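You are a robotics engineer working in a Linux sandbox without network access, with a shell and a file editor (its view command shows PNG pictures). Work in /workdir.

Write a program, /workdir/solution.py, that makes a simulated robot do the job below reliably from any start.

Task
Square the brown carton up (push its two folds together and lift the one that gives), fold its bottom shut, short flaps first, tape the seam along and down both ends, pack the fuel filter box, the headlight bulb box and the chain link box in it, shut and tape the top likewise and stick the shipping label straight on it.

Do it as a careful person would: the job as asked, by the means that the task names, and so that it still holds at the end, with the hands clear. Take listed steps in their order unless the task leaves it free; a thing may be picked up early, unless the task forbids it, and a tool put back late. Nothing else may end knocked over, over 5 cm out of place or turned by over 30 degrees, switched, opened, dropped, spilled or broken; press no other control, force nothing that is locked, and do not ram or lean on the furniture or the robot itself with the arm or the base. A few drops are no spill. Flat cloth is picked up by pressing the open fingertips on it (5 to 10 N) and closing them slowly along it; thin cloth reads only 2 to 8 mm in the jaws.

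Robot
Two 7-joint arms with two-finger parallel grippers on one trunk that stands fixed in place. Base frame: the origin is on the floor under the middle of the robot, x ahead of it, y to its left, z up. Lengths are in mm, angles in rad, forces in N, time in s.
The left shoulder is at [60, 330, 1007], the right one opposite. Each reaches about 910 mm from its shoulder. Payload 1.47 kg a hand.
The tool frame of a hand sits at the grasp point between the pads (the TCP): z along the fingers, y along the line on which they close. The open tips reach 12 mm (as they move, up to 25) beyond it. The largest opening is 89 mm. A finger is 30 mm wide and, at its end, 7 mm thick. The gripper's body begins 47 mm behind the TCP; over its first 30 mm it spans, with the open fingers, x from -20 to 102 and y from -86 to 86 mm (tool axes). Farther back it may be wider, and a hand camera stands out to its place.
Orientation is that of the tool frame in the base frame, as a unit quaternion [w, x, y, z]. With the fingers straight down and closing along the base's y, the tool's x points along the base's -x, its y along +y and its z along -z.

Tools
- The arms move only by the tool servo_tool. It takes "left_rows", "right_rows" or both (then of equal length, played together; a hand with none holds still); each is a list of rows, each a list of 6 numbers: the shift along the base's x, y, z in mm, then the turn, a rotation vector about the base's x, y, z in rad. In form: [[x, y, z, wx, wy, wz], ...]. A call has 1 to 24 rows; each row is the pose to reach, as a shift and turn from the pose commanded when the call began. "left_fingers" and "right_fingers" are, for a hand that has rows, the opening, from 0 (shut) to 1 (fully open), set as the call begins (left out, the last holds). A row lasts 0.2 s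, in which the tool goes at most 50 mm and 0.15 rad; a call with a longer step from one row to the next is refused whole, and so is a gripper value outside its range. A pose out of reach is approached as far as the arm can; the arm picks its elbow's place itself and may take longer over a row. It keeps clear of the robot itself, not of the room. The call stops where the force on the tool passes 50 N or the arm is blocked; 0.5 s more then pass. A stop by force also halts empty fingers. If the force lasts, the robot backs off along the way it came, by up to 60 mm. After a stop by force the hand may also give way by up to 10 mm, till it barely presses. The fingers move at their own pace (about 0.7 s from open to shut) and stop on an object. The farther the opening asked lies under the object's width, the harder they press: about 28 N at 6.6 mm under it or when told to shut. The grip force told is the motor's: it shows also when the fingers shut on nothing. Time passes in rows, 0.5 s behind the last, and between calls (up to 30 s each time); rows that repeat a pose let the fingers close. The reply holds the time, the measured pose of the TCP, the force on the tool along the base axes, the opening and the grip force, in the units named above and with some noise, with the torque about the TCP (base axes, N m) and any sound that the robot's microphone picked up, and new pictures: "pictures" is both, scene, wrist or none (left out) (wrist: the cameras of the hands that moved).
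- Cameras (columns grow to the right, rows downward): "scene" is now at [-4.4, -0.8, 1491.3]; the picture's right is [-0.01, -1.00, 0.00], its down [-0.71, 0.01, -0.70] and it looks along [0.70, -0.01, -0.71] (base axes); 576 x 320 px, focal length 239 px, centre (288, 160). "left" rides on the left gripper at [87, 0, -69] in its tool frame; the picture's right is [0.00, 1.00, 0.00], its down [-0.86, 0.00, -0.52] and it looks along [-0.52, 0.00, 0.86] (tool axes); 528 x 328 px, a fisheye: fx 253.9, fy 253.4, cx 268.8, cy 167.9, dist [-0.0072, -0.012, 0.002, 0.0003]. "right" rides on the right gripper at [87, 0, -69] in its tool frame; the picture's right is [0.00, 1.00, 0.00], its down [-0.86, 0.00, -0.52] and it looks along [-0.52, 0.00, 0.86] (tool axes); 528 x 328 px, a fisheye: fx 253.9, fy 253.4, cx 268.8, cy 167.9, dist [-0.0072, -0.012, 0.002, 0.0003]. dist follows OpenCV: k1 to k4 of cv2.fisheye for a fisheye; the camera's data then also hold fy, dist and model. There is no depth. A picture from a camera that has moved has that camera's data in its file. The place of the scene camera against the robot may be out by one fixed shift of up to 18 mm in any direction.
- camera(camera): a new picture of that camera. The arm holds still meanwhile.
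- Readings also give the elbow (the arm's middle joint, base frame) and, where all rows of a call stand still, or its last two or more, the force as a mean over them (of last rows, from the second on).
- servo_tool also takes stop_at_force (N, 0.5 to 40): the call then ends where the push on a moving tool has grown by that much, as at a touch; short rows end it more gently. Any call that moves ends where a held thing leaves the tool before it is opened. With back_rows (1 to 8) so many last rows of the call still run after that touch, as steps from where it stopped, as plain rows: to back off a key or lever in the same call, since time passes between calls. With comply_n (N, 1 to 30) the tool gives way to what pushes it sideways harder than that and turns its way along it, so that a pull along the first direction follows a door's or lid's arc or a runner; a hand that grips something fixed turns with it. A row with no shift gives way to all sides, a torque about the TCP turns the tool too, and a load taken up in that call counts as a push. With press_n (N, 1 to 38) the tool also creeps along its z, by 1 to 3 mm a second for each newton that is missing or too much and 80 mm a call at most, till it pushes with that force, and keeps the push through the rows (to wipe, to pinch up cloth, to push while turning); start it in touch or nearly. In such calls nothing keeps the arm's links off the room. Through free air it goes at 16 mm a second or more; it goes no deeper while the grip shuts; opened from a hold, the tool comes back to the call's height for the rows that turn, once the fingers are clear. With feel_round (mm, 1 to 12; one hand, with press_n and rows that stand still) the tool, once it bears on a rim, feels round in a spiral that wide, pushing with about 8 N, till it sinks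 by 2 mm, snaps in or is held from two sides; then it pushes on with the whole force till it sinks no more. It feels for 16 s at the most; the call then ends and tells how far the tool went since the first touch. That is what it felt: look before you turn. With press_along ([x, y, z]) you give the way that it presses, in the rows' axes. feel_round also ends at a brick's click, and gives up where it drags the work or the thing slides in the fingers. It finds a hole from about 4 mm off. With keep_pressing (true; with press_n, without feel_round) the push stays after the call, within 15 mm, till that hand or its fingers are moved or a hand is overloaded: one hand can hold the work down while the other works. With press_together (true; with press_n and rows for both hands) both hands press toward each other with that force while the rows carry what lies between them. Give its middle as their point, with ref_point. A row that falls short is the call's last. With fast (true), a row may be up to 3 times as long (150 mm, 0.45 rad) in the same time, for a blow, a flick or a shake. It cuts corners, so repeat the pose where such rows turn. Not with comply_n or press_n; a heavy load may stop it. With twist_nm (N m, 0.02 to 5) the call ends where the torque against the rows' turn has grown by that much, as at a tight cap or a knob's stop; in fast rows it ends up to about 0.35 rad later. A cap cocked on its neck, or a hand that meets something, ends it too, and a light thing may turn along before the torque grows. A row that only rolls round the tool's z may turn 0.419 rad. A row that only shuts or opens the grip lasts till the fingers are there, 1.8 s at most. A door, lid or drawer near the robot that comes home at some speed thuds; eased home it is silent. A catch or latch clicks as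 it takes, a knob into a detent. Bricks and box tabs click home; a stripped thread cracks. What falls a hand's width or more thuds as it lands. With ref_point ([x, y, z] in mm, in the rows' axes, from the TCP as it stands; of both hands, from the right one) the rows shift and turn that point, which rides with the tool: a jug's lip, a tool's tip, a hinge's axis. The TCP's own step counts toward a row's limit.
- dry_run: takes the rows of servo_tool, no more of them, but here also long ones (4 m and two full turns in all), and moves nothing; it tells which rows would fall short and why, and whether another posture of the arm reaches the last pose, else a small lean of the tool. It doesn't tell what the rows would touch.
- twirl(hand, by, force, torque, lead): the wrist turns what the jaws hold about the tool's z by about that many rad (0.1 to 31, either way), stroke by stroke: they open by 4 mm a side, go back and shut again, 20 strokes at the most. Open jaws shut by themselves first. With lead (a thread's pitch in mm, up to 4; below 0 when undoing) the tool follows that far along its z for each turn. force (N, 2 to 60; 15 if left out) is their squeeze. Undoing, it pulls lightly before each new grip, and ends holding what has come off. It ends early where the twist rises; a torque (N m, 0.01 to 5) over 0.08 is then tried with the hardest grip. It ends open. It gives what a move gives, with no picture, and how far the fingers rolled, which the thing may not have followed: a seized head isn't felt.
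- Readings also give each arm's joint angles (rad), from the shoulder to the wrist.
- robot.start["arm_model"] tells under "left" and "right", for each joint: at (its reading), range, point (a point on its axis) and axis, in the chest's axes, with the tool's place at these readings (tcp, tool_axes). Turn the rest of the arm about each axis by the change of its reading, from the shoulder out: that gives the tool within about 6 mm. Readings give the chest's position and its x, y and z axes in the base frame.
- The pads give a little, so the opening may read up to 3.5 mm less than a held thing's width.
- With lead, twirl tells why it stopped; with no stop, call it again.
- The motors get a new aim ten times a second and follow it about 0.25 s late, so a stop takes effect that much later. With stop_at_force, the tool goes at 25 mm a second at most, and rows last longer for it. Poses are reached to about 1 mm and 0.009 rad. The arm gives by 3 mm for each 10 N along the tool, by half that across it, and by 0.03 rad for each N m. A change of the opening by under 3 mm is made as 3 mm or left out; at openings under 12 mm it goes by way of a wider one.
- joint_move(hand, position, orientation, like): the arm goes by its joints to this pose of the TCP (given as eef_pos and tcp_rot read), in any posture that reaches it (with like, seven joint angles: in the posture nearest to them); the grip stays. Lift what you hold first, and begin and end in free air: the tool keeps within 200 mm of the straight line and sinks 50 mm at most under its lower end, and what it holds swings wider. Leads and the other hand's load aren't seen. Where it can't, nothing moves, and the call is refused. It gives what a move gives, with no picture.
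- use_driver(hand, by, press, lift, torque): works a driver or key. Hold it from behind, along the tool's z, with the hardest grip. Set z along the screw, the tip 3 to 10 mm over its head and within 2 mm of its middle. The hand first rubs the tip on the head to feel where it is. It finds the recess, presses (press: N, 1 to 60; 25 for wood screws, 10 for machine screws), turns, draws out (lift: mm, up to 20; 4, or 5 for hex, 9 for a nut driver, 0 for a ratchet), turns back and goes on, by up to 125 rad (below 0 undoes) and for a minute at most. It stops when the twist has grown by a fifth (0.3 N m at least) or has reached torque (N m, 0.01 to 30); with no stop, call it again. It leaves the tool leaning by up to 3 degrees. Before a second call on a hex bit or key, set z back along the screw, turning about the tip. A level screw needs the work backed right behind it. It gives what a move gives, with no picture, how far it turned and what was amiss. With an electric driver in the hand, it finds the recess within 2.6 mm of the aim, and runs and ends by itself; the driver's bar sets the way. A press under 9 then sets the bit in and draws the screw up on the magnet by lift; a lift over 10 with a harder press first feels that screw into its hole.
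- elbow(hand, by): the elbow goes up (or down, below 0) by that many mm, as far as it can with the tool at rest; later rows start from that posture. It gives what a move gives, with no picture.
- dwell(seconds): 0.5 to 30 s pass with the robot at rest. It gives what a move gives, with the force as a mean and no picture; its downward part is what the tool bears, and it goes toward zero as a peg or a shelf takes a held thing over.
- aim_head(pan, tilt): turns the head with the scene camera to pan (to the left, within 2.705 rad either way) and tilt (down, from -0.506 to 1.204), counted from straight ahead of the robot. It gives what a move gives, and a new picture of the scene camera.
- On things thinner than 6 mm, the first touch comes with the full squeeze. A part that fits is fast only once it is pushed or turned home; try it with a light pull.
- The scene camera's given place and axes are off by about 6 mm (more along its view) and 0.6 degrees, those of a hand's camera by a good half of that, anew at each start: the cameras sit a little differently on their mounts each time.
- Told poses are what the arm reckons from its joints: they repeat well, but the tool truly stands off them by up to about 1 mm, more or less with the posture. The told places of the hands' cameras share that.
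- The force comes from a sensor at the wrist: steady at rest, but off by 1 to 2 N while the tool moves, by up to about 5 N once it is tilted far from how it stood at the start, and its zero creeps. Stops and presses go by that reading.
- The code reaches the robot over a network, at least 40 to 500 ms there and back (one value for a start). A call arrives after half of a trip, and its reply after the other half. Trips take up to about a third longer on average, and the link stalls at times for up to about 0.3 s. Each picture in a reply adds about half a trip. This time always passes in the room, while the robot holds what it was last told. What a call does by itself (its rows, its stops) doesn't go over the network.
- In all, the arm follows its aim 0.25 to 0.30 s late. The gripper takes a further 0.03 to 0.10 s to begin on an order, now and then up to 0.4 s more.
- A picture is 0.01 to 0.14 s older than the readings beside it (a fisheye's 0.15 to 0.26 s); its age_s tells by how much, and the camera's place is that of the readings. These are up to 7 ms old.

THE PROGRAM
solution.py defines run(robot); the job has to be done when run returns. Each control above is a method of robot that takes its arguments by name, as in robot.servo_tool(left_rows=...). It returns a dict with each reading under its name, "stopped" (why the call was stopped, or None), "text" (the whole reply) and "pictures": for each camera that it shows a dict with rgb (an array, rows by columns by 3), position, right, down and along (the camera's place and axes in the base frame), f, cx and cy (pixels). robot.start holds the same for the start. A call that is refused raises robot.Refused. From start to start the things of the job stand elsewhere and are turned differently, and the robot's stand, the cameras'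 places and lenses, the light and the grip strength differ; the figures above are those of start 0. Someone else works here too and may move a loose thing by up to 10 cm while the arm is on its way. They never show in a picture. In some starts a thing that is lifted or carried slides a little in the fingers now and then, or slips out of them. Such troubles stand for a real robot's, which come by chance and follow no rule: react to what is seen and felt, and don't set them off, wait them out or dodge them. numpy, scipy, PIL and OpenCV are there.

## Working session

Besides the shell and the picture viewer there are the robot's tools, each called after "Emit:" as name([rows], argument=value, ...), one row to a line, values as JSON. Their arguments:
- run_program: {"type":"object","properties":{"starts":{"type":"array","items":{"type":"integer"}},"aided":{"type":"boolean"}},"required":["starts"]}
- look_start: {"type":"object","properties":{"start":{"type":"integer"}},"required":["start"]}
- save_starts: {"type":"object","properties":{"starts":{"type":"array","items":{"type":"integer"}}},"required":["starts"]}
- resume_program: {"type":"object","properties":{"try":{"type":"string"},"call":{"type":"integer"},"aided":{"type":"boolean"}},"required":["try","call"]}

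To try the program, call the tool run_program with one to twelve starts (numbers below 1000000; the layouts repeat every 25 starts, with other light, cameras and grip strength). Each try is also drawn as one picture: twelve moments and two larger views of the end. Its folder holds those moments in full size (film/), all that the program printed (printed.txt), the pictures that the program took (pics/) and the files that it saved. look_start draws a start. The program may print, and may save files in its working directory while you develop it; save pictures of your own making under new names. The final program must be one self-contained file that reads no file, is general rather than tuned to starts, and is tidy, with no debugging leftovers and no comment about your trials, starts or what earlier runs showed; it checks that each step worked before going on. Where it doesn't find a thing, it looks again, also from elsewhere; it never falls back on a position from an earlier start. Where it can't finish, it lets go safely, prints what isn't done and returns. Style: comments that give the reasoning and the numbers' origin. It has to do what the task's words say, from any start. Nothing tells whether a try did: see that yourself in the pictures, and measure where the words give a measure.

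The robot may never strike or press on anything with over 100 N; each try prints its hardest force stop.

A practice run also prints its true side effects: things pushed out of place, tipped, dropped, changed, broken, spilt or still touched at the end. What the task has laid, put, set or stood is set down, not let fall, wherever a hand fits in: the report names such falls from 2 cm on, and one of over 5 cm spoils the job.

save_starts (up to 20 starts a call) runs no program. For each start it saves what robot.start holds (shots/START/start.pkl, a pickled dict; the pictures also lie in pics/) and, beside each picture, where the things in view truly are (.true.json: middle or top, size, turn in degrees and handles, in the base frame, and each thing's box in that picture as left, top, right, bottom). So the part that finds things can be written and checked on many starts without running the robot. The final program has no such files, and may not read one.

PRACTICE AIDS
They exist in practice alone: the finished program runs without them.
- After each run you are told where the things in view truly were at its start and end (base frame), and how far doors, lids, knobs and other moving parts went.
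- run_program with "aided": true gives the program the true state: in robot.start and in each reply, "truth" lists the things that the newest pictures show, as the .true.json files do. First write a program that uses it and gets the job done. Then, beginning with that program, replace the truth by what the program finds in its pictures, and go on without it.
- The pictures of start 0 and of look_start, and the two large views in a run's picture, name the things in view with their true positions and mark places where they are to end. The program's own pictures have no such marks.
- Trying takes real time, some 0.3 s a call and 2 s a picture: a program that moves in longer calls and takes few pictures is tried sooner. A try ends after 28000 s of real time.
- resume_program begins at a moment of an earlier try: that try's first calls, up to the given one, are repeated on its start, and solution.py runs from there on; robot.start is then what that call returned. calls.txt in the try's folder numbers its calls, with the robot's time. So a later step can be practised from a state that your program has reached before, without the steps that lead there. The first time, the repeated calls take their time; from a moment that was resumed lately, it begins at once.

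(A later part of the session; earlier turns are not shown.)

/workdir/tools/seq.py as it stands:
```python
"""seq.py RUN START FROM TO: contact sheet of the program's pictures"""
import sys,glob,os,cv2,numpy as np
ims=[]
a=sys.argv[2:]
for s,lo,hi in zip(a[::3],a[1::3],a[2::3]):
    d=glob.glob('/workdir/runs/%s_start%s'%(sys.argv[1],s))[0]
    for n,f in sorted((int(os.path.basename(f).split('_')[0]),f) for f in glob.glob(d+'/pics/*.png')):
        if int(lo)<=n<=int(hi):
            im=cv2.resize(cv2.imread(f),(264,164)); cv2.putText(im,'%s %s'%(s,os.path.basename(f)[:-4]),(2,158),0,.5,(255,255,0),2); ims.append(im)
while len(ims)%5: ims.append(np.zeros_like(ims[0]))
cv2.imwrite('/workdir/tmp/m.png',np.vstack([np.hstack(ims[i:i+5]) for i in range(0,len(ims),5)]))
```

View /workdir/tmp/v1.png

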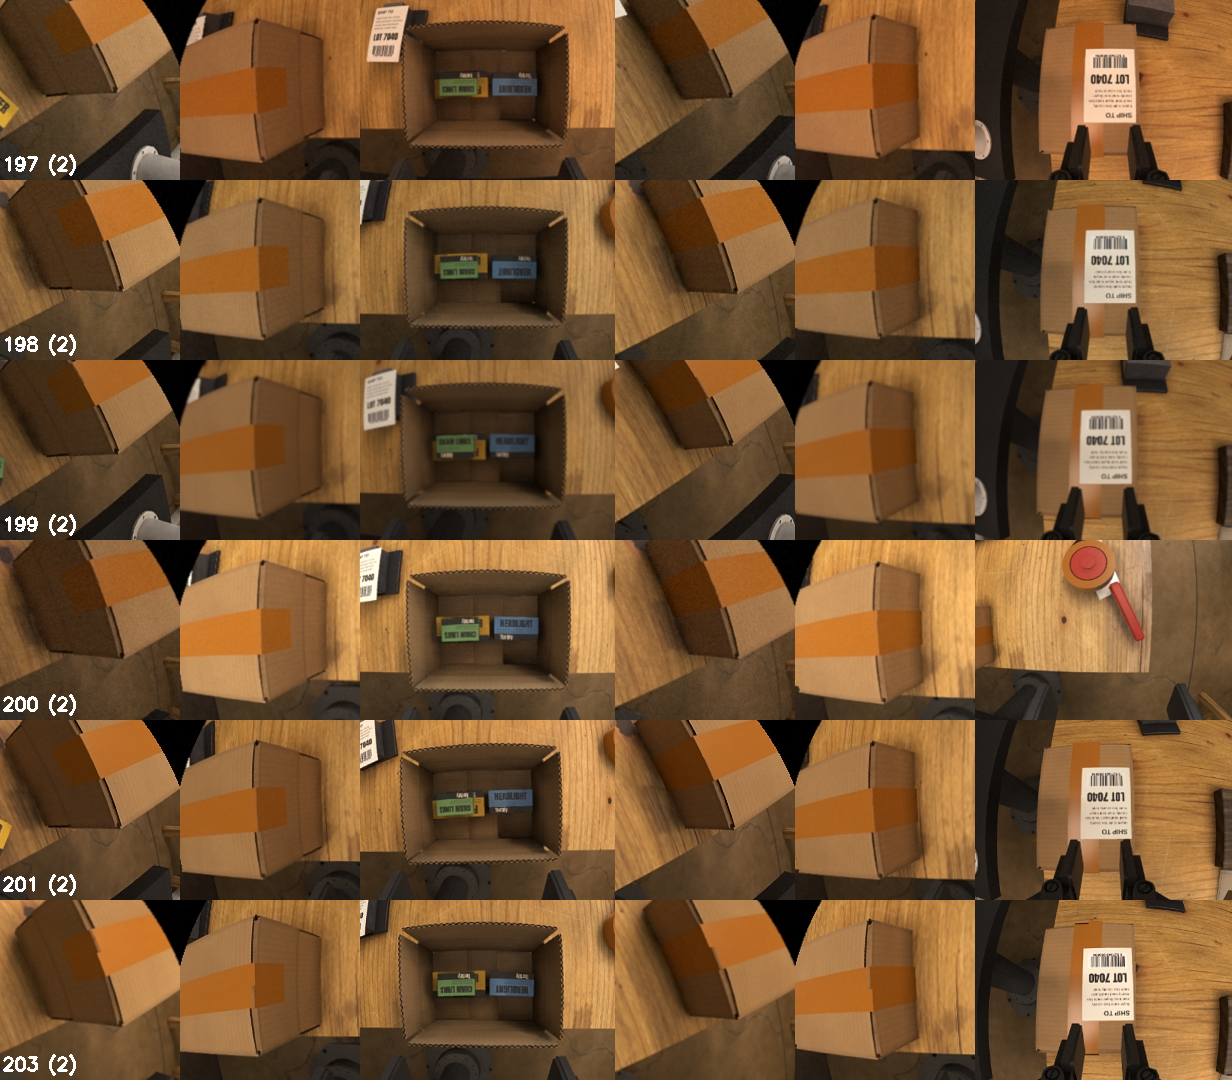

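View /workdir/tmp/v2.png

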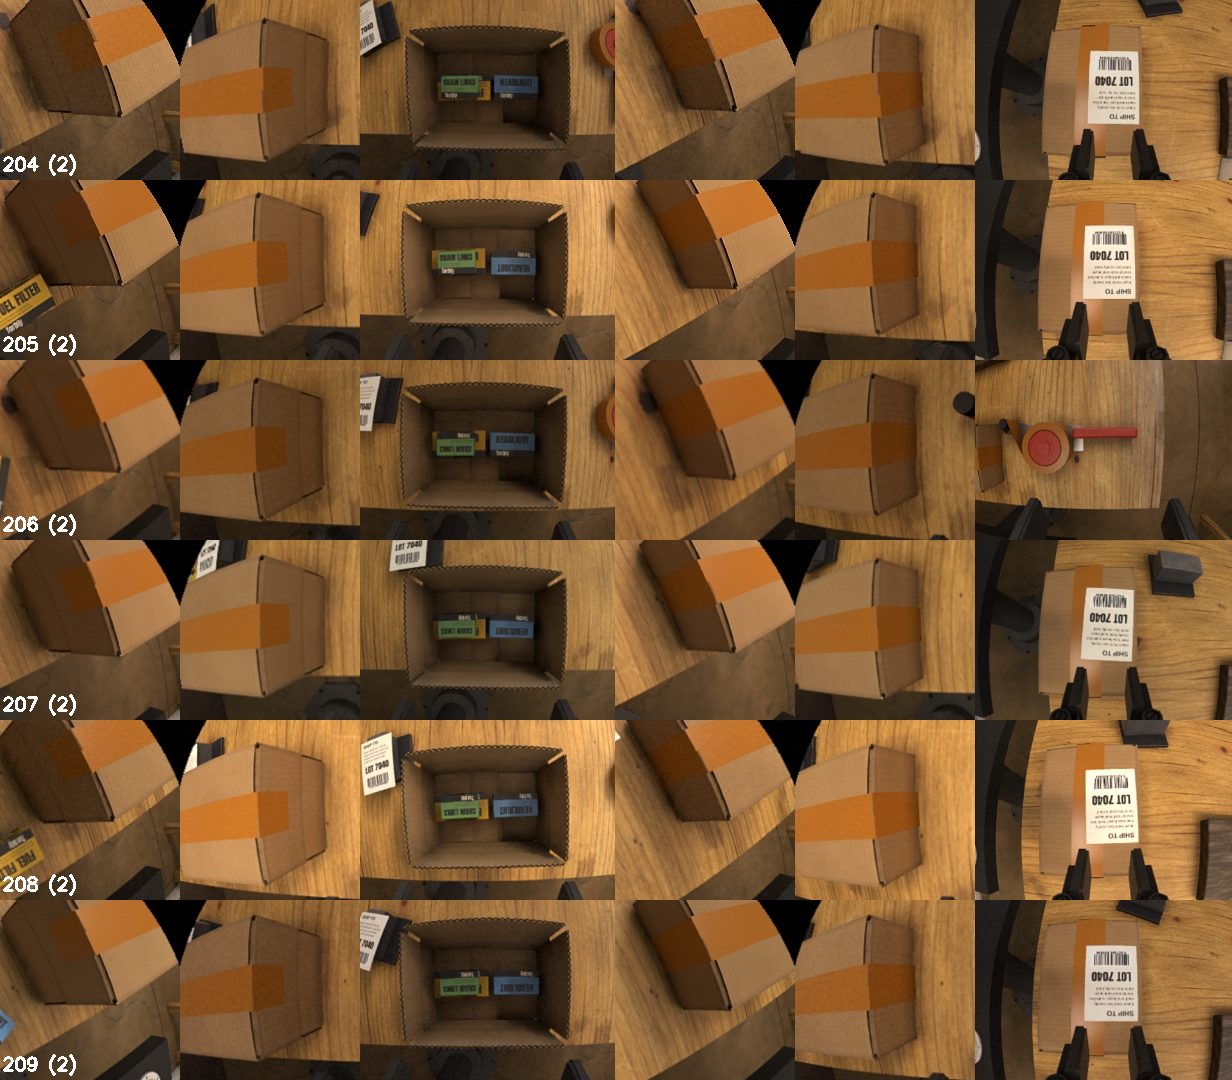

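```bash
cd /workdir; n(){ ls runs/079_start$1/pics/*.png | xargs -n1 basename | sed -E 's/_.*//' | sort -n | tail -$2 | head -1; }; a=$(n 200 5); b=$(n 206 7); python3 tools/seq.py 079 197 389 389 197 406 406 198 378 378 198 394 394 200 $a $a 205 429 429 205 446 446 207 429 429 207 445 445 206 $b $b 209 420 420 209 435 435 207 482 488 207 502 502; cmp solution.py final_v11.py && cmp solution.py runs/079_start209/solution.py && echo "solution.py is the file that was run"; grep -niE "open\(|truth|pickle|trial|start [0-9]|run [0-9]" solution.py
```

```text
solution.py is the file that was run
```

View /workdir/tmp/m.png

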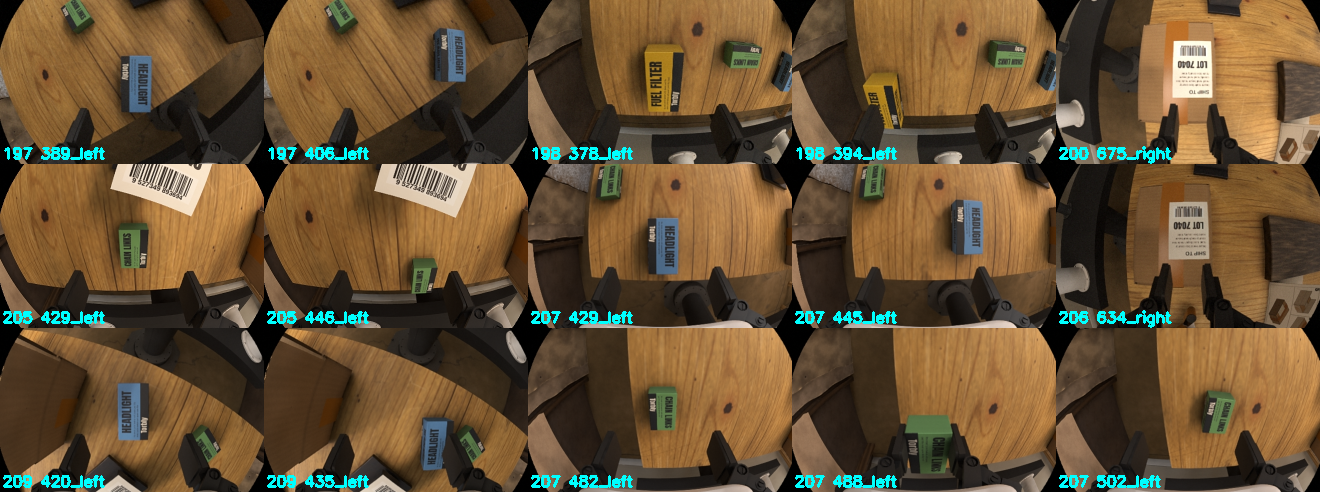

